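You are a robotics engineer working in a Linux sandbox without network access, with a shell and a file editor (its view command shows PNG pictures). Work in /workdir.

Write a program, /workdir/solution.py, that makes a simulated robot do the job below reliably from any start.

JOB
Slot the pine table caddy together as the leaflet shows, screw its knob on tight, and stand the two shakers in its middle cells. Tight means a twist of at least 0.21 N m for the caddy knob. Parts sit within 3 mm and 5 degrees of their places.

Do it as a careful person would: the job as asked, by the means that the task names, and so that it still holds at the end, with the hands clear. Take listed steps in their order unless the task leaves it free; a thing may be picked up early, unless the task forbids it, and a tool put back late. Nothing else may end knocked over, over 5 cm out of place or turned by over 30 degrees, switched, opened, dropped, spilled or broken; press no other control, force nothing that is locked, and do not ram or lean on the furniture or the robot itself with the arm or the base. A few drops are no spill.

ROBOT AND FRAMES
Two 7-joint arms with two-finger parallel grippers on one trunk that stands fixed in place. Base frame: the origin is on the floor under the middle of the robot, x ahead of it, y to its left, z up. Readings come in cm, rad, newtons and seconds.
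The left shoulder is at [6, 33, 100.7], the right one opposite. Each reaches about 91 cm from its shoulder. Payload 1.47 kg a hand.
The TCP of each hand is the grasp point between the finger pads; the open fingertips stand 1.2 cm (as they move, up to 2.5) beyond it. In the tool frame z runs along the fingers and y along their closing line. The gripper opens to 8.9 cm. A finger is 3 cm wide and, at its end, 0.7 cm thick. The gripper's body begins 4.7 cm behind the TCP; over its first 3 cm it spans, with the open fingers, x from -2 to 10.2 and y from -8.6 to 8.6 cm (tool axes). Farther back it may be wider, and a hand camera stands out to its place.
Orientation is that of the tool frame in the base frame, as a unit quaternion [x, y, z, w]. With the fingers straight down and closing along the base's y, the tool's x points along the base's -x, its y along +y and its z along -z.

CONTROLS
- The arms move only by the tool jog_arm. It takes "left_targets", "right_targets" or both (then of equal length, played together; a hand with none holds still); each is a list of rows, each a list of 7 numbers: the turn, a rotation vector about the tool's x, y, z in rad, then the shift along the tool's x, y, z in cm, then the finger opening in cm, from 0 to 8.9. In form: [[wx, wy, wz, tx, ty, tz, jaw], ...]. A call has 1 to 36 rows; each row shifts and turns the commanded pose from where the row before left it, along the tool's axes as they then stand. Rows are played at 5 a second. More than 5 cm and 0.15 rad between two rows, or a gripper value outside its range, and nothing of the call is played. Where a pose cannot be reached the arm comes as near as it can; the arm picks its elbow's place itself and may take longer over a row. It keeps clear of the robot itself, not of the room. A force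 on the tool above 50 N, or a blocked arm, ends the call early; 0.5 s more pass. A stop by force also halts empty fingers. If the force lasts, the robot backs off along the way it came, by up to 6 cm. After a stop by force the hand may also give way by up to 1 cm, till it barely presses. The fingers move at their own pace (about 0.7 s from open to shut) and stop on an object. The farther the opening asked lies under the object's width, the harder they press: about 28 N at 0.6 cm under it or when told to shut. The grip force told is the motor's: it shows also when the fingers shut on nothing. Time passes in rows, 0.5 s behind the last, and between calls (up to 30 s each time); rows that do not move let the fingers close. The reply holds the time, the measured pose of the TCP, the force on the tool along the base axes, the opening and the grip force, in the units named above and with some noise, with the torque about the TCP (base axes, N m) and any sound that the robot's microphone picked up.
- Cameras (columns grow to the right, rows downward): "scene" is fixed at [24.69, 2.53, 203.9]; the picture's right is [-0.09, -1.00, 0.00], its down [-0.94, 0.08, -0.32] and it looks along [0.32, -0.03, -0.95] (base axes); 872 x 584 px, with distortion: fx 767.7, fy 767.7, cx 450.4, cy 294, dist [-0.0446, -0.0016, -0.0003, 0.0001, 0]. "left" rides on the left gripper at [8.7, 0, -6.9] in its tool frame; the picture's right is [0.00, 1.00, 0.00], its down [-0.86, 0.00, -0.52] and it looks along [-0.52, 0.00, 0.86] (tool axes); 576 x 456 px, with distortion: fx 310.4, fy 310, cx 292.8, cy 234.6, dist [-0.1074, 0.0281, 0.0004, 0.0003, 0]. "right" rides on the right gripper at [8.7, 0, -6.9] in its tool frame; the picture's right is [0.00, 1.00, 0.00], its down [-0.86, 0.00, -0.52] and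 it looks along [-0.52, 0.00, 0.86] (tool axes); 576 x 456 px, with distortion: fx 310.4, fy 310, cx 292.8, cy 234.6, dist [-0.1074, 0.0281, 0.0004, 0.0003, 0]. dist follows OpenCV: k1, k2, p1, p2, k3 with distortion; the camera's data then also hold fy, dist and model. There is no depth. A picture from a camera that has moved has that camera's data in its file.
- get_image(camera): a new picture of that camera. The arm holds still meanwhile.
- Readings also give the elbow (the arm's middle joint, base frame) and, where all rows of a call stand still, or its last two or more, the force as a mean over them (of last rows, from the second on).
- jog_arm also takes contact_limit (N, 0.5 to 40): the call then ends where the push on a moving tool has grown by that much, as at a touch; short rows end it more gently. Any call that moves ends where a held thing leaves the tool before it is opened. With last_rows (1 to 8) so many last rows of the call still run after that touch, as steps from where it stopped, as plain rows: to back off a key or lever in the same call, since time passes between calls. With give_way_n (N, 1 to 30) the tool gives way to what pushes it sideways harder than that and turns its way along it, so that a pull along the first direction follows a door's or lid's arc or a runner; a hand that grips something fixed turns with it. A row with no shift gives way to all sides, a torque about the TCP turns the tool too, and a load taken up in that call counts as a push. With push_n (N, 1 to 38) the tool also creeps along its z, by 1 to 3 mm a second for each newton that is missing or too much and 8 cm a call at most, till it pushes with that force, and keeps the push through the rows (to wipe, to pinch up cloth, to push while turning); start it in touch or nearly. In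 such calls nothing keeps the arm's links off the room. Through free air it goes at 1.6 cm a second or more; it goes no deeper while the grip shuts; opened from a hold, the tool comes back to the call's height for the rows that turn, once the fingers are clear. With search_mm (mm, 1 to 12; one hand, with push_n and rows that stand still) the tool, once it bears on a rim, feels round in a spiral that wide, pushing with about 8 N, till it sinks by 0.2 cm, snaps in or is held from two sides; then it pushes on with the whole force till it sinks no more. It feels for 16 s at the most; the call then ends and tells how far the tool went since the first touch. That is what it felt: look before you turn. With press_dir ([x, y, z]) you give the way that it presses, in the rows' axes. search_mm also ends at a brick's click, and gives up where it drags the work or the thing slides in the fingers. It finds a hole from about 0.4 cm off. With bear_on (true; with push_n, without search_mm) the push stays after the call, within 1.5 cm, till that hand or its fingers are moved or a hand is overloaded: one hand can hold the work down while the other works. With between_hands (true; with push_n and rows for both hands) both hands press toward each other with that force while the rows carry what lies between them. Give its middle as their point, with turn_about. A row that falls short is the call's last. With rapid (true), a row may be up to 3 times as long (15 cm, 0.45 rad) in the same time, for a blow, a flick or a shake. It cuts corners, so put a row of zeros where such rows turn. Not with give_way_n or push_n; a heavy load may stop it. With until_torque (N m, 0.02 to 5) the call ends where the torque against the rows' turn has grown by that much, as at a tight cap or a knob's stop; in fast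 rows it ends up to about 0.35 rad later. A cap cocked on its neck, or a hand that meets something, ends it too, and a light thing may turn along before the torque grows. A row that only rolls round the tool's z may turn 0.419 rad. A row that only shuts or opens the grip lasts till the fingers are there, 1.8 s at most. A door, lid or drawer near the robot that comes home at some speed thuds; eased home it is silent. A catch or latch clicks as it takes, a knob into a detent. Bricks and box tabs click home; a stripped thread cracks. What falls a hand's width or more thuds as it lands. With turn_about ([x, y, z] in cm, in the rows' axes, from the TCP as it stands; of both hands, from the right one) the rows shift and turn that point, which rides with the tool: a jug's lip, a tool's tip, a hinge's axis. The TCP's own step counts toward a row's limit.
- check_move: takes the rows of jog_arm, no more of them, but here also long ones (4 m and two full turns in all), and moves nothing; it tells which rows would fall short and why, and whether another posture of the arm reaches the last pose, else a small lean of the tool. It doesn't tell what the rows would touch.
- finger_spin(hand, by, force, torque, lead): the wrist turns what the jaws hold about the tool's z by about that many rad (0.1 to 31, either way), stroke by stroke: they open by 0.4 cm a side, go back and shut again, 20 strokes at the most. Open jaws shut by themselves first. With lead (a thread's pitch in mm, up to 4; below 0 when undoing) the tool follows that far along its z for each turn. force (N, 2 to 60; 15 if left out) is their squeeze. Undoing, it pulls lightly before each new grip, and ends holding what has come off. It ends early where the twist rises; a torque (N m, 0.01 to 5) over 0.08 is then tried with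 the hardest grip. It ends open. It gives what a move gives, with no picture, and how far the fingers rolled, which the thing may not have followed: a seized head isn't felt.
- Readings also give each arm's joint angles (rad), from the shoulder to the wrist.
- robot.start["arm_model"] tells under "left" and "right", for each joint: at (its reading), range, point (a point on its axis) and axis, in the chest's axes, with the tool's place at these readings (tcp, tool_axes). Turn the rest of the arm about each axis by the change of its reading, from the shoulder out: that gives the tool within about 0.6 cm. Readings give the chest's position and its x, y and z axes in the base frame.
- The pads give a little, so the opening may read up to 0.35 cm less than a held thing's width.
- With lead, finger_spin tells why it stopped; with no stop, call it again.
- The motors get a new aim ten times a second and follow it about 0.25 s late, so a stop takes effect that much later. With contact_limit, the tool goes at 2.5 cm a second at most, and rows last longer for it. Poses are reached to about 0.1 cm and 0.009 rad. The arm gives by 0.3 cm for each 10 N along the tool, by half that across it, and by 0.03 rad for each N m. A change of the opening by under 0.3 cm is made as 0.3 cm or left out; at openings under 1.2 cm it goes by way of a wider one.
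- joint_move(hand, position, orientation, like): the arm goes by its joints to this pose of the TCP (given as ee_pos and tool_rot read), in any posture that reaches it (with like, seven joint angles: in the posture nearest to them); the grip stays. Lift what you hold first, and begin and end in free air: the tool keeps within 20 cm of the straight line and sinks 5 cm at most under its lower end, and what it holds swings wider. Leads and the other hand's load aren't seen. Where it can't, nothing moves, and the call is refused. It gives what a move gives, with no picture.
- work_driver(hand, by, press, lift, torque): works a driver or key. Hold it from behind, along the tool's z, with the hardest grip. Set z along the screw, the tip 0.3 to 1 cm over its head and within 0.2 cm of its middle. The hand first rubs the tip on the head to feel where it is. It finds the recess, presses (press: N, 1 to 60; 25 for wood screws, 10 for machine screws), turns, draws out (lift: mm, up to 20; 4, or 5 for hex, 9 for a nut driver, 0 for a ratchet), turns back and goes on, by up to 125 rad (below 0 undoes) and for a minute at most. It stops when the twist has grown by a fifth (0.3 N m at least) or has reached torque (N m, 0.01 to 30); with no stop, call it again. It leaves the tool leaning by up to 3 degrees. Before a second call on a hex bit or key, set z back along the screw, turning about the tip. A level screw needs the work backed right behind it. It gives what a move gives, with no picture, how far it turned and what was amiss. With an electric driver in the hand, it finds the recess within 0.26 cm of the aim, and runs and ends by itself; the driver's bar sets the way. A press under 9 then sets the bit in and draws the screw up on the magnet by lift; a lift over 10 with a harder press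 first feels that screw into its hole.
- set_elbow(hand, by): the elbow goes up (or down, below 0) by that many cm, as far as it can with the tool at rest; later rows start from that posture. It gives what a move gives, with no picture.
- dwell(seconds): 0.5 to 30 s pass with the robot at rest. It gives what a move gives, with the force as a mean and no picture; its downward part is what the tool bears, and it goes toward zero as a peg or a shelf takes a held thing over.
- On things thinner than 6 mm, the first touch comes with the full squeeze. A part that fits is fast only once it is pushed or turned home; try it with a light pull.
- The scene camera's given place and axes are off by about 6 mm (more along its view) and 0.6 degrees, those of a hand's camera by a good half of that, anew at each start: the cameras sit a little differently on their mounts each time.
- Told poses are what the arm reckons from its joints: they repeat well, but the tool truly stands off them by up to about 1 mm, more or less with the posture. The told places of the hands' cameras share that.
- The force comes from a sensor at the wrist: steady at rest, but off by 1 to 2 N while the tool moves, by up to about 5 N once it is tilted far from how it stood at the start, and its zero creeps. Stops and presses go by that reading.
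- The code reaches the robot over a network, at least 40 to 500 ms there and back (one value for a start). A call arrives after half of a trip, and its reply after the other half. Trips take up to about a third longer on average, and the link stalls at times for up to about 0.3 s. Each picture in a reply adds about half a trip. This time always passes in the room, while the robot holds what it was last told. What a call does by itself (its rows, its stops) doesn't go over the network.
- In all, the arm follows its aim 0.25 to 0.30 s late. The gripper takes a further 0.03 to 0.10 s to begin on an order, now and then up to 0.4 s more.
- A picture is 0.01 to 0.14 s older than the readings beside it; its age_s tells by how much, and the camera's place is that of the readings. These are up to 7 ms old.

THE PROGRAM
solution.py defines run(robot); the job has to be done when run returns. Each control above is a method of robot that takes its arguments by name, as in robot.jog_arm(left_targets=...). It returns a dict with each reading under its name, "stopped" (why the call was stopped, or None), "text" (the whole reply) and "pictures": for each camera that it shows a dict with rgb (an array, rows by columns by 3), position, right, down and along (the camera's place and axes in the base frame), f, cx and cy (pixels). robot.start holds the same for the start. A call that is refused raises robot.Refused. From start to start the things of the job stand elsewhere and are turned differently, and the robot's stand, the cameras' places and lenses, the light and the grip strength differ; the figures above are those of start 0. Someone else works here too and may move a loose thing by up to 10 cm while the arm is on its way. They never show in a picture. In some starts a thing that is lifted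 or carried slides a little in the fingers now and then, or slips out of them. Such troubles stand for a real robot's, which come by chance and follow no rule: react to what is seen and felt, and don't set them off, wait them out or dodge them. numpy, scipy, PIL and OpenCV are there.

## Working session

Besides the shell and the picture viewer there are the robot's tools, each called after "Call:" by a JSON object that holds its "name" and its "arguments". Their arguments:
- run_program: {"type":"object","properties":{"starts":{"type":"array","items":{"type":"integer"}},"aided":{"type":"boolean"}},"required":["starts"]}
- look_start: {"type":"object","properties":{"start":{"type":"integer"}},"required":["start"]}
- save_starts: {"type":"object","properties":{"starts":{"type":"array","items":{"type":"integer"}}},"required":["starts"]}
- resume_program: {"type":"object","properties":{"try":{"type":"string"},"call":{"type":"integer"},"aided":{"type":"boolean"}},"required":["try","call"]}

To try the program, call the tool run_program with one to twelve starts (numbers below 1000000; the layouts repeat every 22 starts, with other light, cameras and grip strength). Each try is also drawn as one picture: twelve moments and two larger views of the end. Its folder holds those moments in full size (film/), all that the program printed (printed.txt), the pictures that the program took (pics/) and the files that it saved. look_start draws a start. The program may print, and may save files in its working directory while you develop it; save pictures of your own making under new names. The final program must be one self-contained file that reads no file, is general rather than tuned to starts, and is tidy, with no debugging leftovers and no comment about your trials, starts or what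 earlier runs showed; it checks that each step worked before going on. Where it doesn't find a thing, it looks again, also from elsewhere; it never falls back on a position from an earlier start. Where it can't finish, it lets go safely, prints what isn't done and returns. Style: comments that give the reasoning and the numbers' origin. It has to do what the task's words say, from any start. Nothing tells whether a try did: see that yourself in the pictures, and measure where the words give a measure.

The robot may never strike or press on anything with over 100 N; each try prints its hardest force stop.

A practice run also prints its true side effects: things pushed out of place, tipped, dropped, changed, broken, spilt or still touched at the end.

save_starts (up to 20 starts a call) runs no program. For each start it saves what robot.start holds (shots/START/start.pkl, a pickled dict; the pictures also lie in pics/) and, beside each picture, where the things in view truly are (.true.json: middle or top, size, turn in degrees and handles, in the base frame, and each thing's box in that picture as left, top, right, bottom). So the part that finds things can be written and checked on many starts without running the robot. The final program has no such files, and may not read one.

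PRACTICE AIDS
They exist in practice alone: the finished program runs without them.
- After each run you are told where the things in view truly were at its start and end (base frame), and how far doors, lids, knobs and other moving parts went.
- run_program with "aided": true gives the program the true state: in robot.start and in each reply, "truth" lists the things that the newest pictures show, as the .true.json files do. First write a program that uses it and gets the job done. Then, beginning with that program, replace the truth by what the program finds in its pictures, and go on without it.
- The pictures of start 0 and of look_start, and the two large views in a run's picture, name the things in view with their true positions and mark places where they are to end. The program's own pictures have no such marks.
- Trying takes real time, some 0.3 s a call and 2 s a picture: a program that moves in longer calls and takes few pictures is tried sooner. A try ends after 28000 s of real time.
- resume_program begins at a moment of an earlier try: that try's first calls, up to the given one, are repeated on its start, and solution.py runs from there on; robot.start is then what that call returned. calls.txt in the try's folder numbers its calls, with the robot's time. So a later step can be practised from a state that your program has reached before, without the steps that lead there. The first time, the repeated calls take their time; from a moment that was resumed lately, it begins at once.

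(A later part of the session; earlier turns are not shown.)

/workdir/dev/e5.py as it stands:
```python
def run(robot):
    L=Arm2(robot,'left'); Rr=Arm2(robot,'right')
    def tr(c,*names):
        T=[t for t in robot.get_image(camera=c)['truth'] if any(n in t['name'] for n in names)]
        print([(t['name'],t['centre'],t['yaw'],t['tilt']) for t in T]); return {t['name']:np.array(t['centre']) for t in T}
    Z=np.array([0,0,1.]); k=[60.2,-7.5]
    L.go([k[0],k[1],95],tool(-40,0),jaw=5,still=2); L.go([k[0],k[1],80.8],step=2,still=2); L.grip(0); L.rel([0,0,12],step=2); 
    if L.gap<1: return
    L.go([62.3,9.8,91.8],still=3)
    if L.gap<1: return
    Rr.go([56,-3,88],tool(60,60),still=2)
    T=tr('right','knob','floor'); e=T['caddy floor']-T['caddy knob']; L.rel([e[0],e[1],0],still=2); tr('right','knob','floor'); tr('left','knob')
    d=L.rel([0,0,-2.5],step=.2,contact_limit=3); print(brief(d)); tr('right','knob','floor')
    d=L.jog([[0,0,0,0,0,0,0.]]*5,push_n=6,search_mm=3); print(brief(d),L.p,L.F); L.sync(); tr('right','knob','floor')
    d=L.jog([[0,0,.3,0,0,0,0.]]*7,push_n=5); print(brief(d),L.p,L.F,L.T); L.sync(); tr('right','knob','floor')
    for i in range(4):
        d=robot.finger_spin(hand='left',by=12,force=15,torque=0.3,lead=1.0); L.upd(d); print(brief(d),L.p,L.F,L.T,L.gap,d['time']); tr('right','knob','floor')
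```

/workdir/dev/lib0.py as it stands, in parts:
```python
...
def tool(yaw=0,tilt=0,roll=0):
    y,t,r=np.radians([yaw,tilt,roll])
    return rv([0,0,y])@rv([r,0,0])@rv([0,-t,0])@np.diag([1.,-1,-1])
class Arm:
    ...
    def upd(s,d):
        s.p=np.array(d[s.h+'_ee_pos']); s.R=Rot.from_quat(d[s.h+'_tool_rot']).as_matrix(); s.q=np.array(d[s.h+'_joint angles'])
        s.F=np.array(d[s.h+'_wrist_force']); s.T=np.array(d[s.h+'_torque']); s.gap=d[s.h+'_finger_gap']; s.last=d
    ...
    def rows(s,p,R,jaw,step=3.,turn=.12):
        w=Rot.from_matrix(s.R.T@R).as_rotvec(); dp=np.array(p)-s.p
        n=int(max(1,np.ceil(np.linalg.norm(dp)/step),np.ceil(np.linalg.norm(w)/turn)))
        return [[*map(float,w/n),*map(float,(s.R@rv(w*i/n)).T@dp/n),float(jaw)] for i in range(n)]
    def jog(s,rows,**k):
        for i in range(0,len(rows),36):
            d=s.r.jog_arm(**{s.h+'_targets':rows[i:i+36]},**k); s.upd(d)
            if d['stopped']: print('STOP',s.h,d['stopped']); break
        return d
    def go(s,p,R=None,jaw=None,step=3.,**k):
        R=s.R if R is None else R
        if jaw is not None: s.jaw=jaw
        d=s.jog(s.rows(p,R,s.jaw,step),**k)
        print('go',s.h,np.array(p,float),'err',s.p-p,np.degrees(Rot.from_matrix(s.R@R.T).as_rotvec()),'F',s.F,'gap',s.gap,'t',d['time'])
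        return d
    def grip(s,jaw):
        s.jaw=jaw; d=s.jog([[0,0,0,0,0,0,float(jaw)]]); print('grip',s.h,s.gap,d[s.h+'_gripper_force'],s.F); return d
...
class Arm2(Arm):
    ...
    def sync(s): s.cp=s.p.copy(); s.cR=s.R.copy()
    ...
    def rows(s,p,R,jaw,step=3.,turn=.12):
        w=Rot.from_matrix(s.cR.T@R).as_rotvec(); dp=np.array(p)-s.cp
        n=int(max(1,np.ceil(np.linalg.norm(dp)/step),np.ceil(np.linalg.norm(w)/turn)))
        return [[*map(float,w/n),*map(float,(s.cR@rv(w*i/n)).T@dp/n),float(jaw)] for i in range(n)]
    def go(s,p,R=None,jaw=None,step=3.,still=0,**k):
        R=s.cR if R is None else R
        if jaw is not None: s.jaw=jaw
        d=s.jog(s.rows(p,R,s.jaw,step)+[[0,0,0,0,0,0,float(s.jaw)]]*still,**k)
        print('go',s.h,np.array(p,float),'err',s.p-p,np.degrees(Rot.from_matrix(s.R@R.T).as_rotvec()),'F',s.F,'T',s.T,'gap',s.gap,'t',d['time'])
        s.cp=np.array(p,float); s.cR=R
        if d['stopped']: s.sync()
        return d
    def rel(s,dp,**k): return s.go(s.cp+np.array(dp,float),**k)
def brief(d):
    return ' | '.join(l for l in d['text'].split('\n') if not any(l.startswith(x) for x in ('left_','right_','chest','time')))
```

```bash
cd /workdir
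tail -n 14 runs/009_start12/calls.txt | tr '\n' ';'
cat > dev/e6.py <<'E'
def run(robot):
    L=Arm2(robot,'left'); Rr=Arm2(robot,'right')
    def tr(c,*names):
        T=[t for t in robot.get_image(camera=c)['truth'] if any(n in t['name'] for n in names)]
        print([(t['name'],t['centre'],t['yaw'],t['tilt']) for t in T]); return {t['name']:np.array(t['centre']) for t in T}
    Z=np.array([0,0,1.]); L.jaw=4.5
    R=tool(91,55); p=np.array([62.25,9.7-9.6,84.0])
    Rr.go(p+[0,-3,4],R,jaw=4,still=2); Rr.go(p,step=1,still=2,contact_limit=4); Rr.grip(0); tr('right','knob','floor')
    d=robot.finger_spin(hand='left',by=31,force=15,torque=0.3,lead=1.0); L.upd(d); Rr.upd(d); print(d['text']); tr('right','knob','floor')
    L.sync(); L.grip(0)
    for i in range(8):
        d=L.jog([[0,0,.02,0,0,0,0.]]+[[0,0,0,0,0,0,0.]]*2); Rr.upd(d); print(np.degrees(np.arctan2(L.R[1,0],L.R[0,0])),L.T,Rr.F,Rr.T,brief(d))
        if abs(L.T[2])>.33: break
    tr('right','knob','floor')
    L.sync(); L.grip(6); L.rel([0,0,10]); L.go([55,35,102],tool(0,20))
    Rr.grip(4); Rr.rel([0,-3,6]); T=tr('right','floor','salt','pepper'); f=T['caddy floor']
    for s,dx,R,Rp in (([55.1,-14,84.3],3.65,tool(30,0),tool(0,0)),([65.7,-30.5,83.1],-3.65,tool(0,15),tool(0,15))):
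        s=np.array(s); Rr.go([s[0],s[1],98],R,jaw=6); Rr.go(s+Z*.3,step=2,still=2); Rr.grip(0); Rr.go([s[0],s[1],98])
        if Rr.gap<1: return
        A=Rr
        if dx>0: R=Rp=tool(0,0); dx=-dx; f2=f
        else: break
        Rr.go([f[0]+dx,f[1],98],tool(0,0)@np.eye(3),still=2); tr('right','floor','salt','pepper')
        Rr.go([55,-20,98]); break
E
python3 - <<'E'
s=open('/workdir/dev/e6.py').read()
s=s[:s.index("    for s,dx,R,Rp")]
open('/workdir/dev/e6.py','w').write(s)
E
cat dev/lib0.py dev/e6.py > solution.py
```

```text
170 322.0 s jog_arm;171 322.3 s get_image;172 340.4 s jog_arm;173 340.7 s get_image;174 343.1 s jog_arm;175 343.4 s get_image;176 393.0 s finger_spin;177 393.3 s get_image;178 443.0 s finger_spin;179 443.3 s get_image;180 493.6 s finger_spin;181 493.9 s get_image;182 549.9 s finger_spin;183 550.2 s get_image;
```

Call:
{"name": "resume_program", "arguments": {"try": "009_start12", "call": 179, "aided": true}}

```text
start 12: the program ran to its end; ended at 543 s after 22 calls; force stops 0; side effects: none; picture: runs/010_start12/film.png
truly, at the start (base frame, cm): caddy floor middle [74.0, 9.0, 79.7], turned -90.0 degrees; side rail middle [69.0, 35.0, 78.0], turned 0.0 degrees; side rail middle [69.0, 29.0, 78.0], turned 0.0 degrees; cross board middle [74.5, -8.4, 78.2], turned 0.0 degrees; cross board middle [74.5, -13.6, 78.2], turned 0.0 degrees; cross board middle [74.5, -18.8, 78.2], turned 0.0 degrees; cross board middle [74.5, -24.0, 78.2], turned 0.0 degrees; middle rail middle [69.0, 41.0, 78.8], turned 0.0 degrees; salt shaker middle [59.7, -1.4, 79.5], turned -142.0 degrees; pepper shaker middle [65.7, -30.5, 78.3], turned -33.0 degrees; caddy knob middle [56.3, -23.6, 76.1], turned 118.0 degrees
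truly, at the end (base frame, cm): caddy floor middle [62.2, 9.7, 79.7], turned -90.0 degrees; side rail middle [55.4, 9.6, 77.9], turned -90.0 degrees; side rail middle [69.0, 9.7, 77.9], turned -90.0 degrees; cross board middle [62.1, 19.8, 79.1], turned 0.0 degrees; cross board middle [62.1, 13.0, 79.1], turned 0.0 degrees; cross board middle [62.2, 6.2, 79.1], turned 0.0 degrees; cross board middle [62.2, -0.6, 79.1], turned 0.0 degrees; middle rail middle [62.1, 9.6, 79.7], turned -89.0 degrees; salt shaker middle [55.1, -14.0, 79.5], turned -142.0 degrees; caddy knob middle [62.2, 9.7, 86.9], turned 118.0 degrees; green cutting board middle [69.0, 9.0, 74.1], turned -90.0 degrees; short board rack middle [74.5, -16.4, 75.7], turned -89.0 degrees; long board rack middle [69.0, 35.0, 75.7], turned -90.0 degrees; leaflet middle [96.7, 11.5, 86.8], turned -90.0 degrees
 [19.01, 11.0, 115.9]
right_ee_pos: [62.22, 0.04, 83.97]
right_tool_rot: [0.623, 0.632, 0.323, -0.33]
right_wrist_force: [0.5, -1.3, -1.3]
right_mean force: [0.2, -1.41, -1.37]
right_torque: [0.31, 0.02, -0.1]
right_finger_gap: 1.41
right_gripper_force: 28.7
right_joint angles: [2.578, -1.15, -2.011, 1.759, -0.033, 0.51, -1.464]
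right_elbow: [31.9, -43.81, 110.6]
chest position: [0.0, -0.01, 100.7]
chest axes: [[1.0, 0.0, 0.0], [0.0, 1.0, 0.0], [0.0, 0.0, 1.0]]
fingers rolled: 12.008
strokes: 7
stopped: the twist at the wrist rose to the torque asked for
[('caddy floor', [62.2, 9.7, 79.7], -89.0, 0), ('caddy knob', [62.2, 9.7, 86.9], 125.0, 0)]
grip left 3.04 27.5 [-0.3  0.3  0. ]
-28.825862777012745 [-0.04 -0.11  0.13] [-0.2 -0.7 -1.3] [ 0.25  0.05 -0.18] left joints allow a turn about the tool's z of: [2.618, -3.665]
-29.909261458006903 [-0.05 -0.12  0.13] [-1.2 -1.5 -1.3] [0.11 0.11 0.01] left joints allow a turn about the tool's z of: [2.618, -3.84]
-30.9652789884502 [-0.04 -0.08  0.13] [-0.6 -0.4 -1.4] [ 0.1   0.   -0.06] left joints allow a turn about the tool's z of: [2.618, -3.84]
-32.051338655859304 [ 0.02 -0.07  0.14] [-0.7 -0.4 -1.4] [ 0.13 -0.07 -0.02] left joints allow a turn about the tool's z of: [2.618, -3.84]
-33.50073148729906 [ 0.   -0.06  0.13] [-0.6 -0.4 -1.4] [ 0.2  -0.07  0.01] left joints allow a turn about the tool's z of: [2.618, -3.84]
-34.44497623669357 [ 0.   -0.07  0.13] [-0.5  0.  -1.3] [ 0.18  0.02 -0.18] left joints allow a turn about the tool's z of: [2.618, -3.84]
-35.640865472775914 [ 0.03 -0.06  0.13] [-0.6  0.  -1.4] [ 0.13  0.03 -0.2 ] left joints allow a turn about the tool's z of: [2.618, -3.84]
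-36.726837320138216 [-0.04 -0.1   0.19] [-0.3  0.2 -1.4] [ 0.22  0.06 -0.2 ] left joints allow a turn about the tool's z of: [2.443, -3.84]
[('caddy floor', [62.2, 9.7, 79.7], -90.0, 0), ('caddy knob', [62.2, 9.7, 86.9], 118.0, 0)]
grip left 6.05 0.0 [-0.2  0.3 -0.6]
go left [62.19  9.71 99.64] err [-0.04 -0.06  0.04] [ 0.11 -0.04 -0.11] F [-0.2  0.1 -0.7] T [-0.02 -0.04  0.01] gap 6.05 t 537.3
go left [ 55.  35. 102.] err [ 0.1  -0.09  0.13] [ 0.19 -0.39 -0.43] F [-0.2  0.1 -0.7] T [-0.02 -0.07 -0.02] gap 6.05 t 540.0
grip right 4.03 0.0 [ 0.  -0.2 -1.2]
go right [62.25 -2.9  90.  ] err [-0.08 -0.08 -0.01] [ 0.02 -0.01 -0.09] F [ 0.1 -0.2 -1.3] T [0.19 0.01 0.01] gap 4.03 t 542.8
[('caddy floor', [62.2, 9.7, 79.7], -90.0, 0), ('salt shaker', [55.1, -14.0, 79.5], -142.0, 0), ('pepper shaker', [65.7, -30.5, 78.3], -33.0, 0)]
```

```bash
cd /workdir; head -n 50 runs/010_start12/printed.txt | cut -c1-400 | grep -v -e joint -e chest -e elbow
```

```text
go right [62.25 -2.9  88.  ] err [ 0.02 -0.03  0.02] [-0.1   0.09 -0.13] F [ 0.1 -0.2 -0.9] T [0.13 0.01 0.  ] gap 4.0 t 446.9
go right [62.25  0.1  84.  ] err [-0.06 -0.02 -0.04] [ 0.01  0.06 -0.24] F [-0.2 -0.7 -1.4] T [ 0.21 -0.03 -0.01] gap 4.0 t 450.2
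grip right 1.41 28.0 [ 0.1 -0.2 -1. ]
[('caddy floor', [62.2, 9.6, 79.7], -91.0, 0), ('caddy knob', [62.2, 9.6, 87.1], 130.0, 0)]
time: 520.7
left_ee_pos: [62.17, 9.67, 89.64]
left_tool_rot: [0.971, -0.24, 0.013, 0.002]
left_wrist_force: [-0.7, 0.1, -0.4]
left_mean force: [-0.46, 0.24, -0.24]
left_torque: [0.0, -0.1, 0.0]
left_finger_gap: 4.51
left_gripper_force: 0.0
right_ee_pos: [62.22, 0.04, 83.97]
right_tool_rot: [0.623, 0.632, 0.323, -0.33]
right_wrist_force: [0.5, -1.3, -1.3]
right_mean force: [0.2, -1.41, -1.37]
right_torque: [0.31, 0.02, -0.1]
right_finger_gap: 1.41
right_gripper_force: 28.7
fingers rolled: 12.008
strokes: 7
stopped: the twist at the wrist rose to the torque asked for
[('caddy floor', [62.2, 9.7, 79.7], -89.0, 0), ('caddy knob', [62.2, 9.7, 86.9], 125.0, 0)]
grip left 3.04 27.5 [-0.3  0.3  0. ]
[('caddy floor', [62.2, 9.7, 79.7], -90.0, 0), ('caddy knob', [62.2, 9.7, 86.9], 118.0, 0)]
grip left 6.05 0.0 [-0.2  0.3 -0.6]
go left [62.19  9.71 99.64] err [-0.04 -0.06  0.04] [ 0.11 -0.04 -0.11] F [-0.2  0.1 -0.7] T [-0.02 -0.04  0.01] gap 6.05 t 537.3
go left [ 55.  35. 102.] err [ 0.1  -0.09  0.13] [ 0.19 -0.39 -0.43] F [-0.2  0.1 -0.7] T [-0.02 -0.07 -0.02] gap 6.05 t 540.0
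grip right 4.03 0.0 [ 0.  -0.2 -1.2]
go right [62.25 -2.9  90.  ] err [-0.08 -0.08 -0.01] [ 0.02 -0.01 -0.09] F [ 0.1 -0.2 -1.3] T [0.19 0.01 0.01] gap 4.03 t 542.8
[('caddy floor', [62.2, 9.7, 79.7], -90.0, 0), ('salt shaker', [55.1, -14.0, 79.5], -142.0, 0), ('pepper shaker', [65.7, -30.5, 78.3], -33.0, 0)]
```

```bash
cd /workdir; cat > dev/e6.py <<'E'
def run(robot):
    L=Arm2(robot,'left'); Rr=Arm2(robot,'right')
    def tr(c,*names):
        T=[t for t in robot.get_image(camera=c)['truth'] if any(n in t['name'] for n in names)]
        print([(t['name'],t['centre'],t['yaw'],t['tilt']) for t in T]); return {t['name']:np.array(t['centre']) for t in T}
    Z=np.array([0,0,1.]); L.jaw=4.5
    R=tool(91,55); p=np.array([62.25,9.7-9.6,84.0])
    Rr.go(p+[0,-3,4],R,jaw=4,still=2); Rr.go(p,step=1,still=2,contact_limit=4); Rr.grip(0); tr('right','knob','floor')
    d=robot.finger_spin(hand='left',by=31,force=15,torque=0.3,lead=1.0); L.upd(d); Rr.upd(d); print(brief(d)); tr('right','knob','floor')
    def curve(step,n,lim):
        L.sync(); L.grip(0); out=[]
        for i in range(n):
            d=L.jog([[0,0,step,0,0,0,0.]]+[[0,0,0,0,0,0,0.]]*2); out.append('%.1f:%.2f'%(np.degrees(np.arctan2(L.R[1,0],L.R[0,0])),L.T[2]))
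            if abs(L.T[2])>lim: break
        print(*out,brief(d)); tr('right','knob','floor'); L.sync(); L.grip(4.5); L.go(L.cp,still=5); tr('right','knob','floor')
    curve(.04,20,.33); curve(.04,20,.33); curve(-.04,10,.5); curve(.04,25,.4)
    L.sync(); L.grip(6); L.rel([0,0,10]); L.go([55,35,102],tool(0,20))
    Rr.grip(4); Rr.rel([0,-3,8]); f=tr('right','floor','salt','pepper')['caddy floor']
    s=np.array([55.1,-14,84.3]); R=tool(0,15)
    Rr.go([s[0],s[1],98],R,jaw=6); Rr.go(s+Z*.5,step=2,still=2); Rr.grip(0); Rr.go([s[0],s[1],95])
    if Rr.gap<1: return
    Rr.go([f[0]-4.3,f[1],95],still=2); tr('right','floor','salt','knob'); Rr.go([f[0]-4.3,f[1],88],step=1,contact_limit=3); Rr.go([f[0]-3.6,f[1],87.2],step=.5,contact_limit=3); tr('right','floor','salt','knob'); Rr.rel([0,0,-2],step=.3,contact_limit=3); Rr.grip(4.6); Rr.rel([-1,0,10],step=1,contact_limit=3); tr('right','floor','salt','knob')
E
cat dev/lib0.py dev/e6.py > solution.py
```

```text
(no output)
```

Call:
{"name": "resume_program", "arguments": {"try": "009_start12", "call": 179, "aided": true}}

```text
start 12: the program ran to its end; ended at 683 s after 120 calls; force stops 0; side effects: none; picture: runs/011_start12/film.png
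truly, at the start (base frame, cm): caddy floor middle [74.0, 9.0, 79.7], turned -90.0 degrees; side rail middle [69.0, 35.0, 78.0], turned 0.0 degrees; side rail middle [69.0, 29.0, 78.0], turned 0.0 degrees; cross board middle [74.5, -8.4, 78.2], turned 0.0 degrees; cross board middle [74.5, -13.6, 78.2], turned 0.0 degrees; cross board middle [74.5, -18.8, 78.2], turned 0.0 degrees; cross board middle [74.5, -24.0, 78.2], turned 0.0 degrees; middle rail middle [69.0, 41.0, 78.8], turned 0.0 degrees; salt shaker middle [59.7, -1.4, 79.5], turned -142.0 degrees; pepper shaker middle [65.7, -30.5, 78.3], turned -33.0 degrees; caddy knob middle [56.3, -23.6, 76.1], turned 118.0 degrees
truly, at the end (base frame, cm): caddy floor middle [62.2, 9.7, 79.7], turned -89.0 degrees; side rail middle [55.4, 9.6, 77.9], turned -89.0 degrees; side rail middle [68.9, 9.8, 77.9], turned -89.0 degrees; cross board middle [62.0, 19.8, 79.1], turned 1.0 degrees; cross board middle [62.1, 13.1, 79.1], turned 1.0 degrees; cross board middle [62.2, 6.2, 79.1], turned 1.0 degrees; cross board middle [62.3, -0.5, 79.1], turned 1.0 degrees; middle rail middle [62.1, 9.6, 79.7], turned -89.0 degrees; salt shaker middle [57.8, 11.3, 83.4], turned -157.0 degrees; pepper shaker middle [65.7, -30.5, 78.3], turned -33.0 degrees; caddy knob middle [62.2, 9.7, 86.9], turned 88.0 degrees; green cutting board middle [69.0, 9.0, 74.1], turned -90.0 degrees; long board rack middle [69.0, 35.0, 75.7], turned -90.0 degrees; short board rack middle [74.5, -16.4, 75.7], turned -89.0 degrees; leaflet middle [96.7, 11.5, 86.8], turned -90.0 degrees
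rr [-0.11  0.04  0.04] [0. 0. 0.] F [-0.4  0.5 -0.5] T [-0.07 -0.05  0.  ] gap 6.05 t 650.2
go left [ 55.  35. 102.] err [-0.08  0.02  0.16] [ 0.19 -0.17  0.27] F [-0.5  0.6 -0.5] T [-0.08 -0.09 -0.04] gap 6.05 t 656.2
grip right 4.03 0.0 [ 0.  -0.4 -1.3]
go right [62.25 -2.9  92.  ] err [-0.04 -0.02 -0.07] [ 0.01  0.13 -0.02] F [-0.1 -0.5 -1.6] T [ 0.25  0.   -0.02] gap 4.03 t 659.0
[('caddy floor', [62.2, 9.7, 79.7], -89.0, 0), ('pepper shaker', [65.7, -30.5, 78.3], -33.0, 0)]
go right [ 55.1 -14.   98. ] err [-0.01  0.01 -0.06] [-0.1  -0.06 -0.13] F [ 0.3 -0.5 -0.7] T [0.07 0.01 0.02] gap 6.05 t 664.0
go right [ 55.1 -14.   84.8] err [-0.02 -0.07  0.07] [-0.1  -0.06 -0.13] F [ 0.3 -0.6 -0.5] T [0.08 0.01 0.02] gap 6.05 t 667.4
grip right 3.47 27.8 [ 0.  -0.3 -0.4]
go right [ 55.1 -14.   95. ] err [-0.03  0.02  0.05] [-0.1   0.07 -0.13] F [ 0.2 -0.6 -2. ] T [0.09 0.   0.01] gap 3.47 t 670.5
go right [57.9  9.7 95. ] err [-0.11 -1.72  0.04] [ 0.14 -0.17 -0.21] F [ 0.2 -0.2 -1.8] T [0.02 0.   0.01] gap 3.47 t 673.1
[('caddy floor', [62.2, 9.7, 79.7], -89.0, 0), ('salt shaker', [57.8, 8.0, 89.7], -142.0, 1), ('caddy knob', [62.2, 9.7, 86.9], 88.0, 0)]
STOP right stopped in row 4 (right hand): the force on the tool changed by as much as was asked; the commanded pose now lies on the row's line, as far along as the tool got
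go right [57.9  9.7 88. ] err [-0.06 -1.75  4.27] [ 0.14 -0.17 -0.21] F [ 0.3 -0.4 -0.1] T [0.05 0.02 0.02] gap 3.47 t 675.8
STOP right stopped in row 2 (right hand): the force on the tool changed by as much as was asked; the commanded pose now lies on the row's line, as far along as the tool got
go right [58.6  9.7 87.2] err [-0.76 -1.77  5.05] [0.11 0.11 0.02] F [ 0.1 -0.5 -0.5] T [0.06 0.01 0.01] gap 3.47 t 677.0
[('caddy floor', [62.2, 9.7, 79.7], -89.0, 0), ('salt shaker', [57.7, 8.0, 86.9], -142.0, 0), ('caddy knob', [62.2, 9.7, 86.9], 88.0, 0)]
STOP right stopped in row 3 (right hand): the force on the tool changed by as much as was asked; the commanded pose now lies on the row's line, as far along as the tool got
go right [57.84  7.93 90.25] err [-0.01  0.02  2.  ] [-0.11 -0.11 -0.02] F [ 0.5 -0.6 -0.5] T [0.05 0.01 0.01] gap 3.47 t 678.7
grip right 4.61 0.2 [ 0.3 -0.4 -0.9]
go right [ 56.83   7.95 102.25] err [ 0.68 -0.09 -5.43] [0. 0. 0.] F [ 0.5 -0.6 -0.9] T [0.09 0.05 0.01] gap 4.61 t 682.8
[('caddy floor', [62.2, 9.7, 79.7], -89.0, 0), ('salt shaker', [57.8, 11.3, 83.4], -157.0, 63), ('caddy knob', [62.2, 9.7, 86.9], 88.0, 0)]
```

```bash
cd /workdir; head -n 30 runs/011_start12/printed.txt | cut -c1-500 | grep -v -e ^grip
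```

```text
go right [62.25 -2.9  88.  ] err [-0.01 -0.01  0.03] [-0.1   0.16  0.09] F [ 0.2 -0.2 -1. ] T [0.13 0.01 0.01] gap 4.0 t 446.9
go right [62.25  0.1  84.  ] err [ 0.   -0.06 -0.01] [0.09 0.2  0.02] F [ 0.1 -0.9 -0.9] T [0.22 0.01 0.  ] gap 4.0 t 450.2
[('caddy floor', [62.2, 9.6, 79.7], -90.0, 0), ('caddy knob', [62.2, 9.6, 87.1], 130.0, 0)]
fingers rolled: 12.095 | strokes: 6 | stopped: the twist at the wrist rose to the torque asked for
[('caddy floor', [62.2, 9.7, 79.7], -89.0, 0), ('caddy knob', [62.2, 9.7, 86.9], 125.0, 0)]
-48.7:0.12 -51.1:0.12 -53.4:0.14 -55.6:0.14 -58.1:0.17 -60.3:0.14 -62.5:0.19 -64.7:0.14 -67.0:0.19 -69.5:0.14 -71.6:0.14 -74.1:0.15 -76.4:0.12 -78.6:0.06 -80.9:0.16 -83.1:0.16 -85.5:0.16 -87.6:0.19 -89.8:0.21 -92.3:0.15 left joints allow a turn about the tool's z of: [1.571, -4.887]
[('caddy floor', [62.2, 9.7, 79.7], -89.0, 0), ('caddy knob', [62.2, 9.7, 86.9], 103.0, 0)]
go left [62.16  9.77 89.75] err [-0.08 -0.05 -0.01] [-0.08 -0.24 -0.16] F [-0.1  0.5 -0.2] T [-0.06 -0.02  0.01] gap 4.51 t 551.3
[('caddy floor', [62.2, 9.7, 79.7], -89.0, 0), ('caddy knob', [62.2, 9.7, 86.9], 103.0, 0)]
-94.6:0.15 -96.9:0.13 -99.2:0.14 -101.7:0.09 -103.7:0.12 -106.0:0.15 -108.2:0.15 -110.6:0.17 -112.4:0.15 -115.1:0.15 -117.5:0.14 -119.6:0.18 -122.1:0.15 -124.5:0.14 -126.6:0.10 -128.7:0.13 -131.3:0.19 -133.3:0.22 -135.8:0.15 -138.2:0.18 left joints allow a turn about the tool's z of: [0.698, -5.585]
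[('caddy floor', [62.2, 9.7, 79.7], -89.0, 0), ('caddy knob', [62.2, 9.7, 86.9], 91.0, 0)]
go left [62.18  9.78 89.7 ] err [-0.1  -0.03  0.08] [ 0.06 -0.47  0.  ] F [-0.5  0.4 -0.9] T [-0.05 -0.09  0.  ] gap 4.51 t 585.2
[('caddy floor', [62.2, 9.7, 79.7], -89.0, 0), ('caddy knob', [62.2, 9.7, 86.9], 91.0, 0)]
-136.3:-0.08 -133.8:-0.09 -131.8:-0.09 -129.4:-0.12 -127.1:-0.09 -124.8:-0.10 -122.8:-0.14 -120.3:-0.12 -118.1:-0.12 -115.8:-0.10 left joints allow a turn about the tool's z of: [1.222, -5.236]
[('caddy floor', [62.1, 9.7, 79.7], -89.0, 0), ('caddy knob', [62.1, 9.7, 86.9], 103.0, 0)]
go left [62.09  9.72 89.78] err [0.03 0.   0.01] [ 0.05 -0.09  0.67] F [-0.3  0.4 -0.5] T [-0.06 -0.05  0.  ] gap 4.51 t 605.3
[('caddy floor', [62.1, 9.7, 79.7], -89.0, 0), ('caddy knob', [62.1, 9.7, 86.9], 103.0, 0)]
-117.6:0.13 -119.9:0.13 -121.8:0.17 -124.2:0.13 -126.8:0.15 -128.9:0.13 -131.2:0.13 -133.5:0.14 -135.9:0.16 -138.0:0.15 -140.5:0.13 -142.5:0.14 -145.1:0.15 -147.2:0.10 -149.5:0.17 -151.8:0.20 -154.1:0.16 -156.6:0.17 -158.8:0.17 -160.9:0.14 -163.3:0.15 -165.7:0.13 -167.9:0.12 -170.1:0.15 -172.2:0.16 left joints allow a turn about the tool's z of: [0.175, -6.283]
[('caddy floor', [62.2, 9.7, 79.7], -89.0, 0), ('caddy knob', [62.2, 9.7, 86.9], 88.0, 0)]
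go left [62.18  9.72 89.74] err [0.   0.01 0.  ] [-0.45 -0.03 -0.46] F [-0.1  0.4 -0.5] T [-0.04 -0.02  0.01] gap 4.51 t 646.8
[('caddy floor', [62.2, 9.7, 79.7], -89.0, 0), ('caddy knob', [62.2, 9.7, 86.9], 88.0, 0)]
```

```bash
cd /workdir
cat > dev/e7.py <<'E'
def run(robot):
    L=Arm2(robot,'left'); Rr=Arm2(robot,'right')
    def tr():
        T=[t for t in robot.get_image(camera='right')['truth'] if any(n in t['name'] for n in ('knob','floor'))]
        return [(t['centre'][2],t['yaw']) for t in T]
    L.jaw=4.5
    R=tool(91,55); p=np.array([62.25,9.7-9.6,84.0])
    Rr.go(p+[0,-3,4],R,jaw=4); Rr.go(p,step=2); Rr.grip(0); print(tr())
    yaw=lambda: round(np.degrees(np.arctan2(L.R[1,0],L.R[0,0])),1)
    def turn(step,n,jaw=0.,lead=0.,**k):
        a=yaw(); d=L.jog([[0,0,step,0,0,step*lead/6.283,jaw]]*n,**k); print('turn',step,n,k,a,'->',yaw(),'T',L.T[2],'F',L.F,d['stopped'] and d['stopped'][:90],tr() if jaw==0 else '')
    turn(-.4,7,4.5)
    for i in range(3):
        L.grip(0); turn(.4,13,0.,.1,until_torque=.08)
        if L.last['stopped']: break
        L.grip(4.5); turn(-.4,13,4.5)
    L.grip(4.5); L.sync(); L.go(L.cp,tool(60,0)); L.grip(0)
    turn(.1,8,until_torque=.2); turn(.1,8,until_torque=.2); L.grip(4.5); L.grip(0); turn(.05,16,until_torque=.3); L.grip(4.5); L.grip(0); turn(.2,5,until_torque=.3)
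    L.grip(4.5); L.grip(0); turn(-.1,3); L.grip(4.5); L.grip(0); turn(.1,6); L.grip(4.5)
    d=robot.finger_spin(hand='left',by=3,force=60,torque=0.45,lead=1.0); L.upd(d); print(brief(d),tr())
    L.grip(0); turn(.1,4); L.grip(4.5); L.grip(0); turn(-.1,4)
E
cat dev/lib0.py dev/e7.py > solution.py
```

```text
(no output)
```

Call:
{"name": "resume_program", "arguments": {"try": "009_start12", "call": 179, "aided": true}}

```text
start 12: the program ran to its end; ended at 528 s after 41 calls; force stops 0; side effects: caddy spine is still touched; caddy handle is still touched; picture: runs/012_start12/film.png
truly, at the start (base frame, cm): caddy floor middle [74.0, 9.0, 79.7], turned -90.0 degrees; side rail middle [69.0, 35.0, 78.0], turned 0.0 degrees; side rail middle [69.0, 29.0, 78.0], turned 0.0 degrees; cross board middle [74.5, -8.4, 78.2], turned 0.0 degrees; cross board middle [74.5, -13.6, 78.2], turned 0.0 degrees; cross board middle [74.5, -18.8, 78.2], turned 0.0 degrees; cross board middle [74.5, -24.0, 78.2], turned 0.0 degrees; middle rail middle [69.0, 41.0, 78.8], turned 0.0 degrees; salt shaker middle [59.7, -1.4, 79.5], turned -142.0 degrees; pepper shaker middle [65.7, -30.5, 78.3], turned -33.0 degrees; caddy knob middle [56.3, -23.6, 76.1], turned 118.0 degrees
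truly, at the end (base frame, cm): caddy floor middle [62.3, 9.6, 79.7], turned -90.0 degrees; side rail middle [55.5, 9.6, 77.9], turned -90.0 degrees; side rail middle [69.1, 9.6, 77.9], turned -90.0 degrees; cross board middle [62.3, 19.8, 79.1], turned 0.0 degrees; cross board middle [62.3, 13.0, 79.1], turned 0.0 degrees; cross board middle [62.3, 6.2, 79.1], turned 0.0 degrees; cross board middle [62.3, -0.6, 79.1], turned 0.0 degrees; middle rail middle [62.3, 9.5, 79.7], turned -90.0 degrees; salt shaker middle [55.1, -14.0, 79.5], turned -142.0 degrees; pepper shaker middle [65.7, -30.5, 78.3], turned -33.0 degrees; caddy knob middle [62.3, 9.6, 86.9], turned -45.0 degrees; green cutting board middle [69.0, 9.0, 74.1], turned -90.0 degrees; short board rack middle [74.5, -16.4, 75.7], turned -89.0 degrees; long board rack middle [69.0, 35.0, 75.7], turned -90.0 degrees; leaflet middle [96.7, 11.5, 86.8], turned -90.0 degrees
go right [62.25 -2.9  88.  ] err [ 0.05 -0.03  0.01] [-0.1   0.09 -0.13] F [ 0.2  0.1 -0.9] T [0.11 0.01 0.01] gap 4.0 t 446.5
go right [62.25  0.1  84.  ] err [-0.02 -0.03 -0.06] [ 0.01  0.2  -0.16] F [ 0.3 -0.5 -1.6] T [0.23 0.04 0.01] gap 4.0 t 447.9
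grip right 1.41 28.2 [-0.1 -0.1 -1.1]
[(79.7, -91.0), (87.1, 130.0)]
turn -0.4 7 {} -95.3 -> 65.3 T 0.01 F [-0.2  0.1 -0.5] None 
grip left 3.04 27.7 [-0.1  0.3 -0.1]
STOP left stopped in row 9 (left hand): the torque grew by the amount asked; the commanded pose is now the measured one
turn 0.4 13 {'until_torque': 0.08} 65.3 -> -85.1 T -0.02 F [-1.8  0.9 -0.2] stopped in row 9 (left hand): the torque grew by the amount asked; the commanded pose is n [(79.7, -90.0), (87.0, -21.0)]
grip left 4.51 0.1 [-0.5  0.5 -0.4]
go left [62.29  9.61 89.81] err [ 0.01 -0.01  0.  ] [-0.21  0.14  0.26] F [-0.5  0.3 -0.6] T [-0.04 -0.07  0.01] gap 4.51 t 463.5
grip left 3.04 27.5 [-0.6  0.4 -0.3]
turn 0.1 8 {'until_torque': 0.2} 60.2 -> 14.4 T -0.03 F [-0.2 -0.1 -0.3] None [(79.7, -90.0), (87.0, -67.0)]
turn 0.1 8 {'until_torque': 0.2} 14.4 -> -31.6 T 0.0 F [-0.1  0.  -0.3] None [(79.7, -90.0), (87.0, -113.0)]
grip left 4.51 0.0 [-0.1  0.2 -0.4]
grip left 3.04 27.7 [-0.1  0.3 -0.4]
turn 0.05 16 {'until_torque': 0.3} -31.6 -> -77.2 T 0.02 F [-0.4  0.  -0.2] None [(79.7, -90.0), (87.0, -158.0)]
grip left 4.51 0.1 [-0.1  0.4 -0.4]
grip left 3.04 28.1 [-0.3  0.5 -0.1]
turn 0.2 5 {'until_torque': 0.3} -77.2 -> -134.7 T 0.01 F [-0.3  0.4 -0.5] None [(79.7, -90.0), (87.0, 144.0)]
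grip left 4.51 0.0 [-0.3  0.2 -0.6]
grip left 3.04 27.6 [-0.3  0.4 -0.4]
turn -0.1 3 {} -134.6 -> -117.5 T -0.02 F [-0.8  0.4 -0.6] None [(79.7, -90.0), (87.0, 162.0)]
grip left 4.51 0.1 [-0.8  0.1 -0.2]
grip left 3.04 28.4 [-0.5  0.2 -0.3]
turn 0.1 6 {} -117.3 -> -151.9 T 0.04 F [0.1 0.4 0. ] None [(79.7, -90.0), (87.0, 127.0)]
grip left 4.51 0.1 [ 0.   0.2 -0.3]
fingers rolled: 3.002 | strokes: 3 [(79.7, -90.0), (86.9, -45.0)]
grip left 3.04 28.1 [-0.5  0.2 -0.2]
turn 0.1 4 {} -144.3 -> -167.1 T 0.03 F [-0.1  0.3 -0.2] None [(79.7, -90.0), (86.9, -68.0)]
grip left 4.51 0.2 [-0.4  0.5 -0.3]
grip left 3.04 27.6 [-0.3  0.5 -0.3]
turn -0.1 4 {} -167.1 -> -144.3 T -0.02 F [-0.9  0.9 -0.5] None [(79.7, -90.0), (86.9, -45.0)]
```

```bash
cd /workdir; cat runs/012_start12/printed.txt | cut -c1-300 | grep -v -e ^grip -e ^STOP | head -n 14
```

```text
go right [62.25 -2.9  88.  ] err [ 0.05 -0.03  0.01] [-0.1   0.09 -0.13] F [ 0.2  0.1 -0.9] T [0.11 0.01 0.01] gap 4.0 t 446.5
go right [62.25  0.1  84.  ] err [-0.02 -0.03 -0.06] [ 0.01  0.2  -0.16] F [ 0.3 -0.5 -1.6] T [0.23 0.04 0.01] gap 4.0 t 447.9
[(79.7, -91.0), (87.1, 130.0)]
turn -0.4 7 {} -95.3 -> 65.3 T 0.01 F [-0.2  0.1 -0.5] None 
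turn 0.4 13 {'until_torque': 0.08} 65.3 -> -85.1 T -0.02 F [-1.8  0.9 -0.2] stopped in row 9 (left hand): the torque grew by the amount asked; the commanded pose is n [(79.7, -90.0), (87.0, -21.0)]
go left [62.29  9.61 89.81] err [ 0.01 -0.01  0.  ] [-0.21  0.14  0.26] F [-0.5  0.3 -0.6] T [-0.04 -0.07  0.01] gap 4.51 t 463.5
turn 0.1 8 {'until_torque': 0.2} 60.2 -> 14.4 T -0.03 F [-0.2 -0.1 -0.3] None [(79.7, -90.0), (87.0, -67.0)]
turn 0.1 8 {'until_torque': 0.2} 14.4 -> -31.6 T 0.0 F [-0.1  0.  -0.3] None [(79.7, -90.0), (87.0, -113.0)]
turn 0.05 16 {'until_torque': 0.3} -31.6 -> -77.2 T 0.02 F [-0.4  0.  -0.2] None [(79.7, -90.0), (87.0, -158.0)]
turn 0.2 5 {'until_torque': 0.3} -77.2 -> -134.7 T 0.01 F [-0.3  0.4 -0.5] None [(79.7, -90.0), (87.0, 144.0)]
turn -0.1 3 {} -134.6 -> -117.5 T -0.02 F [-0.8  0.4 -0.6] None [(79.7, -90.0), (87.0, 162.0)]
turn 0.1 6 {} -117.3 -> -151.9 T 0.04 F [0.1 0.4 0. ] None [(79.7, -90.0), (87.0, 127.0)]
fingers rolled: 3.002 | strokes: 3 [(79.7, -90.0), (86.9, -45.0)]
turn 0.1 4 {} -144.3 -> -167.1 T 0.03 F [-0.1  0.3 -0.2] None [(79.7, -90.0), (86.9, -68.0)]
```

```bash
cd /workdir; python3 - <<'E'
s=open('dev/e7.py').read()
s=s[:s.index("    for i in range(3):")]+'''    for i in range(2):
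        L.grip(0); turn(.4,12,0.,.1); L.grip(4.5); turn(-.4,12,4.5)
    L.grip(0); turn(.15,24,0.,.1,until_torque=.14)
    def re(): L.grip(4.5); L.sync(); L.go(L.cp,tool(40,0),step=9); L.grip(0)
    L.grip(4.5); L.grip(0); turn(.1,12,until_torque=.22); re(); turn(.1,12,until_torque=.3); L.grip(4.5); L.grip(0); turn(.2,5,until_torque=.3)
    L.grip(4.5); L.grip(0); turn(-.1,2); L.grip(4.5); L.grip(0); turn(.1,6); L.grip(4.5)
    d=robot.finger_spin(hand='left',by=3,force=60,torque=0.45,lead=1.0); L.upd(d); print(brief(d),tr())
    L.grip(0); turn(.1,4); L.grip(4.5); L.grip(0); turn(-.1,4)
'''
open('dev/e7.py','w').write(s)
E
cat dev/lib0.py dev/e7.py > solution.py
```

```text
(no output)
```

Call:
{"name": "resume_program", "arguments": {"try": "009_start12", "call": 179, "aided": true}}

```text
start 12: the program ran to its end; ended at 543 s after 49 calls; force stops 1, the hardest at 55 N; side effects: caddy handle is still touched; picture: runs/013_start12/film.png
truly, at the start (base frame, cm): caddy floor middle [74.0, 9.0, 79.7], turned -90.0 degrees; side rail middle [69.0, 35.0, 78.0], turned 0.0 degrees; side rail middle [69.0, 29.0, 78.0], turned 0.0 degrees; cross board middle [74.5, -8.4, 78.2], turned 0.0 degrees; cross board middle [74.5, -13.6, 78.2], turned 0.0 degrees; cross board middle [74.5, -18.8, 78.2], turned 0.0 degrees; cross board middle [74.5, -24.0, 78.2], turned 0.0 degrees; middle rail middle [69.0, 41.0, 78.8], turned 0.0 degrees; salt shaker middle [59.7, -1.4, 79.5], turned -142.0 degrees; pepper shaker middle [65.7, -30.5, 78.3], turned -33.0 degrees; caddy knob middle [56.3, -23.6, 76.1], turned 118.0 degrees
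truly, at the end (base frame, cm): caddy floor middle [58.7, 7.1, 79.7], turned 162.0 degrees; side rail middle [60.7, 13.6, 77.9], turned 162.0 degrees; side rail middle [56.6, 0.6, 77.9], turned 162.0 degrees; cross board middle [68.4, 4.0, 79.1], turned -108.0 degrees; cross board middle [61.9, 6.1, 79.1], turned -108.0 degrees; cross board middle [55.4, 8.2, 79.1], turned -108.0 degrees; cross board middle [49.0, 10.2, 79.1], turned -108.0 degrees; middle rail middle [58.7, 7.1, 79.7], turned 162.0 degrees; salt shaker middle [55.1, -14.0, 79.5], turned -142.0 degrees; pepper shaker middle [65.7, -30.5, 78.3], turned -33.0 degrees; caddy knob middle [58.7, 7.1, 86.9], turned 41.0 degrees; green cutting board middle [69.0, 9.0, 74.1], turned -90.0 degrees; short board rack middle [74.5, -16.4, 75.7], turned -89.0 degrees; leaflet middle [96.7, 11.5, 86.8], turned -90.0 degrees; long board rack middle [69.0, 35.0, 75.7], turned -90.0 degrees
-0.6  0.4  0. ]
turn 0.4 12 {} 77.5 -> 162.6 T 0.03 F [0.2 0.7 0.1] None [(79.7, -89.0), (86.9, -45.0)]
grip left 4.51 0.2 [-0.1  0.5 -0.4]
STOP left stopped in row 9 (left hand): the force on the tool passed its limit at 55 N (the readings are from after the stop) (hand on the other arm); the commanded pose is now the measured one
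turn -0.4 12 {} 162.5 -> -55.1 T 0.01 F [ 2.1 -1.3  0.4] stopped in row 9 (left hand): the force on the tool passed its limit at 55 N (the readings 
grip left 3.12 28.0 [1.3 3.5 2.2]
STOP left stopped in row 16 (left hand): the torque grew by the amount asked; the commanded pose is now the measured one
turn 0.15 24 {'until_torque': 0.14} -53.6 -> -177.5 T -0.03 F [-0.3  0.4  0.2] stopped in row 16 (left hand): the torque grew by the amount asked; the commanded pose is  [(79.7, -58.0), (86.9, -135.0)]
grip left 4.51 0.1 [-0.2  0.2 -0.2]
grip left 3.04 28.0 [-0.2  0.2 -0.1]
STOP left stopped in row 5 (left hand): the torque grew by the amount asked; the commanded pose is now the measured one
turn 0.1 12 {'until_torque': 0.22} -177.5 -> 159.2 T -0.14 F [ 0.6  0.2 -0.3] stopped in row 5 (left hand): the torque grew by the amount asked; the commanded pose is n [(79.7, -61.0), (86.9, -156.0)]
grip left 4.51 0.1 [-0.4  0.1 -0.6]
go left [59.06  7.07 89.73] err [ 0.01 -0.09 -0.01] [ -4.67  -2.87 118.  ] F [-0.3  0.7 -0.7] T [-0.08 -0.05  0.  ] gap 4.51 t 487.1
grip left 3.04 28.7 [-0.2  0.6 -0.5]
turn 0.1 12 {'until_torque': 0.3} 158.1 -> 157.4 T 0.09 F [ 1.3  1.4 -0.6] None [(79.7, -61.0), (86.9, -157.0)]
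grip left 4.51 0.0 [-0.2  0.3 -0.3]
grip left 3.07 27.7 [-0.1  0.3 -0.4]
turn 0.2 5 {'until_torque': 0.3} 157.3 -> 156.8 T 0.11 F [ 1.3  0.8 -0.7] None [(79.7, -62.0), (86.9, -157.0)]
grip left 4.56 0.1 [-0.1  0.5 -0.5]
grip left 3.07 28.4 [ 0.1  0.7 -0.3]
turn -0.1 2 {} 156.8 -> 168.0 T -0.07 F [-1.6 -1.2 -0.1] None [(79.7, -61.0), (86.9, -146.0)]
grip left 4.51 0.1 [-0.1  0.4 -0.6]
grip left 3.04 27.7 [-0.4  0.3 -0.5]
turn 0.1 6 {} 168.1 -> 156.3 T 0.05 F [ 0.3 -1.3 -0.4] None [(79.7, -65.0), (86.9, -158.0)]
grip left 4.56 0.1 [-0.3  0.1 -0.6]
stops so far: 1, the hardest at 55 N | fingers rolled: 3.002 | strokes: 3 [(79.7, 143.0), (86.9, 40.0)]
grip left 3.12 28.6 [-1.4  0.4 -0.2]
turn 0.1 4 {} -75.3 -> -97.9 T 0.15 F [-0.3  2.  -1. ] None [(79.7, 140.0), (86.9, 18.0)]
grip left 4.48 0.1 [-0.3  0.6 -0.6]
grip left 3.12 27.9 [-0.3  0.6 -0.2]
turn -0.1 4 {} -98.0 -> -75.6 T -0.11 F [-1.   0.4 -0.2] None [(79.7, 162.0), (86.9, 41.0)]
```

```bash
cd /workdir
python3 - <<'E'
s=open('dev/e7.py').read()
s=s[:s.index("    turn(-.4,7,4.5)")].replace("    R=tool(91,55)","    L.jog([[0,0,-.4,0,0,0,4.5]]*10)\n    R=tool(91,55)")+'''    for i in range(4):
        L.grip(0); turn(.36,8,0.,.1); L.grip(4.5); L.jog([[0,0,-.36,0,0,0,4.5]]*8)
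    def re(dz=0): L.grip(4.5); L.sync(); n=int((135-yaw())/20); L.jog([[0,0,-.35,0,0,0,4.5]]*n+[[0,0,0,0,0,dz,4.5]]); L.grip(0)
    L.grip(0); turn(.1,4); turn(.1,4,until_torque=.25); turn(.1,4,until_torque=.25); turn(.1,4,until_torque=.25); turn(.1,4,until_torque=.25)
    re(); turn(.1,10,until_torque=.25); turn(.3,4,until_torque=.25)
    re(1.5); turn(.1,10,until_torque=.3); turn(-.1,4)
    re(-3); turn(.1,10,until_torque=.3); turn(-.1,4)
    re(4.6); turn(.1,10,until_torque=.3); turn(-.1,4)
'''
open('dev/e7.py','w').write(s)
E
cat dev/lib0.py dev/e7.py > solution.py
```

```text
(no output)
```

Call:
{"name": "resume_program", "arguments": {"try": "009_start12", "call": 179, "aided": true}}

```text
start 12: the program ran to its end; ended at 529 s after 64 calls; force stops 0; side effects: caddy spine is still touched; caddy handle is still touched; picture: runs/014_start12/film.png
truly, at the start (base frame, cm): caddy floor middle [74.0, 9.0, 79.7], turned -90.0 degrees; side rail middle [69.0, 35.0, 78.0], turned 0.0 degrees; side rail middle [69.0, 29.0, 78.0], turned 0.0 degrees; cross board middle [74.5, -8.4, 78.2], turned 0.0 degrees; cross board middle [74.5, -13.6, 78.2], turned 0.0 degrees; cross board middle [74.5, -18.8, 78.2], turned 0.0 degrees; cross board middle [74.5, -24.0, 78.2], turned 0.0 degrees; middle rail middle [69.0, 41.0, 78.8], turned 0.0 degrees; salt shaker middle [59.7, -1.4, 79.5], turned -142.0 degrees; pepper shaker middle [65.7, -30.5, 78.3], turned -33.0 degrees; caddy knob middle [56.3, -23.6, 76.1], turned 118.0 degrees
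truly, at the end (base frame, cm): caddy floor middle [62.3, 9.6, 79.7], turned -89.0 degrees; side rail middle [55.4, 9.5, 77.9], turned -89.0 degrees; side rail middle [69.0, 9.7, 77.9], turned -89.0 degrees; cross board middle [62.1, 19.8, 79.1], turned 1.0 degrees; cross board middle [62.2, 13.0, 79.1], turned 1.0 degrees; cross board middle [62.2, 6.2, 79.1], turned 1.0 degrees; cross board middle [62.3, -0.6, 79.1], turned 1.0 degrees; middle rail middle [62.1, 9.5, 79.7], turned -89.0 degrees; salt shaker middle [55.0, -14.0, 79.5], turned -142.0 degrees; pepper shaker middle [65.7, -30.5, 78.3], turned -33.0 degrees; caddy knob middle [62.3, 9.6, 86.9], turned 151.0 degrees; green cutting board middle [69.0, 9.0, 74.1], turned -90.0 degrees; short board rack middle [74.5, -16.4, 75.7], turned -89.0 degrees; long board rack middle [69.0, 35.0, 75.7], turned -90.0 degrees; leaflet middle [96.7, 11.5, 86.8], turned -90.0 degrees
 -90.0), (86.9, 118.0)]
STOP left stopped in row 2 (left hand): the torque grew by the amount asked; the commanded pose is now the measured one
turn 0.1 4 {'until_torque': 0.25} 52.4 -> 51.1 T -0.16 F [-0.4  0.9 -0.5] stopped in row 2 (left hand): the torque grew by the amount asked; the commanded pose is n [(79.7, -90.0), (86.9, 115.0)]
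grip left 4.51 0.0 [-0.1  0.5 -0.6]
grip left 3.07 27.9 [-0.3  0.3 -0.5]
STOP left stopped in row 3 (left hand): the torque grew by the amount asked; the commanded pose is now the measured one
turn 0.1 10 {'until_torque': 0.25} 131.8 -> 124.5 T -0.2 F [ 0.2 -0.1 -0.5] stopped in row 3 (left hand): the torque grew by the amount asked; the commanded pose is n [(79.7, -90.0), (86.9, 116.0)]
STOP left stopped in row 2 (left hand): the torque grew by the amount asked; the commanded pose is now the measured one
turn 0.3 4 {'until_torque': 0.25} 124.5 -> 120.3 T -0.15 F [-1.5  0.8 -0.4] stopped in row 2 (left hand): the torque grew by the amount asked; the commanded pose is n [(79.7, -89.0), (86.9, 110.0)]
grip left 4.51 0.0 [-0.3  0.4 -0.4]
grip left 3.01 28.5 [-0.6 -0.1 -0.6]
STOP left stopped in row 3 (left hand): the torque grew by the amount asked; the commanded pose is now the measured one
turn 0.1 10 {'until_torque': 0.3} 120.6 -> 115.7 T -0.13 F [-0.7  0.4 -0.7] stopped in row 3 (left hand): the torque grew by the amount asked; the commanded pose is n [(79.7, -90.0), (86.9, 110.0)]
turn -0.1 4 {} 115.7 -> 138.5 T -0.18 F [-0.8  0.4 -0.4] None [(79.7, -89.0), (86.9, 128.0)]
grip left 4.48 0.1 [-0.3  0.3 -0.4]
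grip left 3.07 28.1 [-0.3  0.1 -0.2]
STOP left stopped in row 3 (left hand): the torque grew by the amount asked; the commanded pose is now the measured one
turn 0.1 10 {'until_torque': 0.3} 138.8 -> 130.3 T -0.15 F [-0.1  0.2 -0.6] stopped in row 3 (left hand): the torque grew by the amount asked; the commanded pose is n [(79.7, -90.0), (86.9, 122.0)]
turn -0.1 4 {} 130.3 -> 153.2 T -0.12 F [-0.7  0.8 -0.6] None [(79.7, -89.0), (86.9, 144.0)]
grip left 4.48 0.1 [-0.7  0.6 -0.4]
grip left 2.64 27.9 [-0.4  1.1 -0.4]
STOP left stopped in row 4 (left hand): the torque grew by the amount asked; the commanded pose is now the measured one
turn 0.1 10 {'until_torque': 0.3} 153.4 -> 137.5 T -0.16 F [-0.2  0.3 -0.4] stopped in row 4 (left hand): the torque grew by the amount asked; the commanded pose is n [(79.7, -89.0), (86.9, 129.0)]
turn -0.1 4 {} 137.5 -> 160.4 T -0.1 F [-0.4  0.5 -0.4] None [(79.7, -89.0), (86.9, 151.0)]
```

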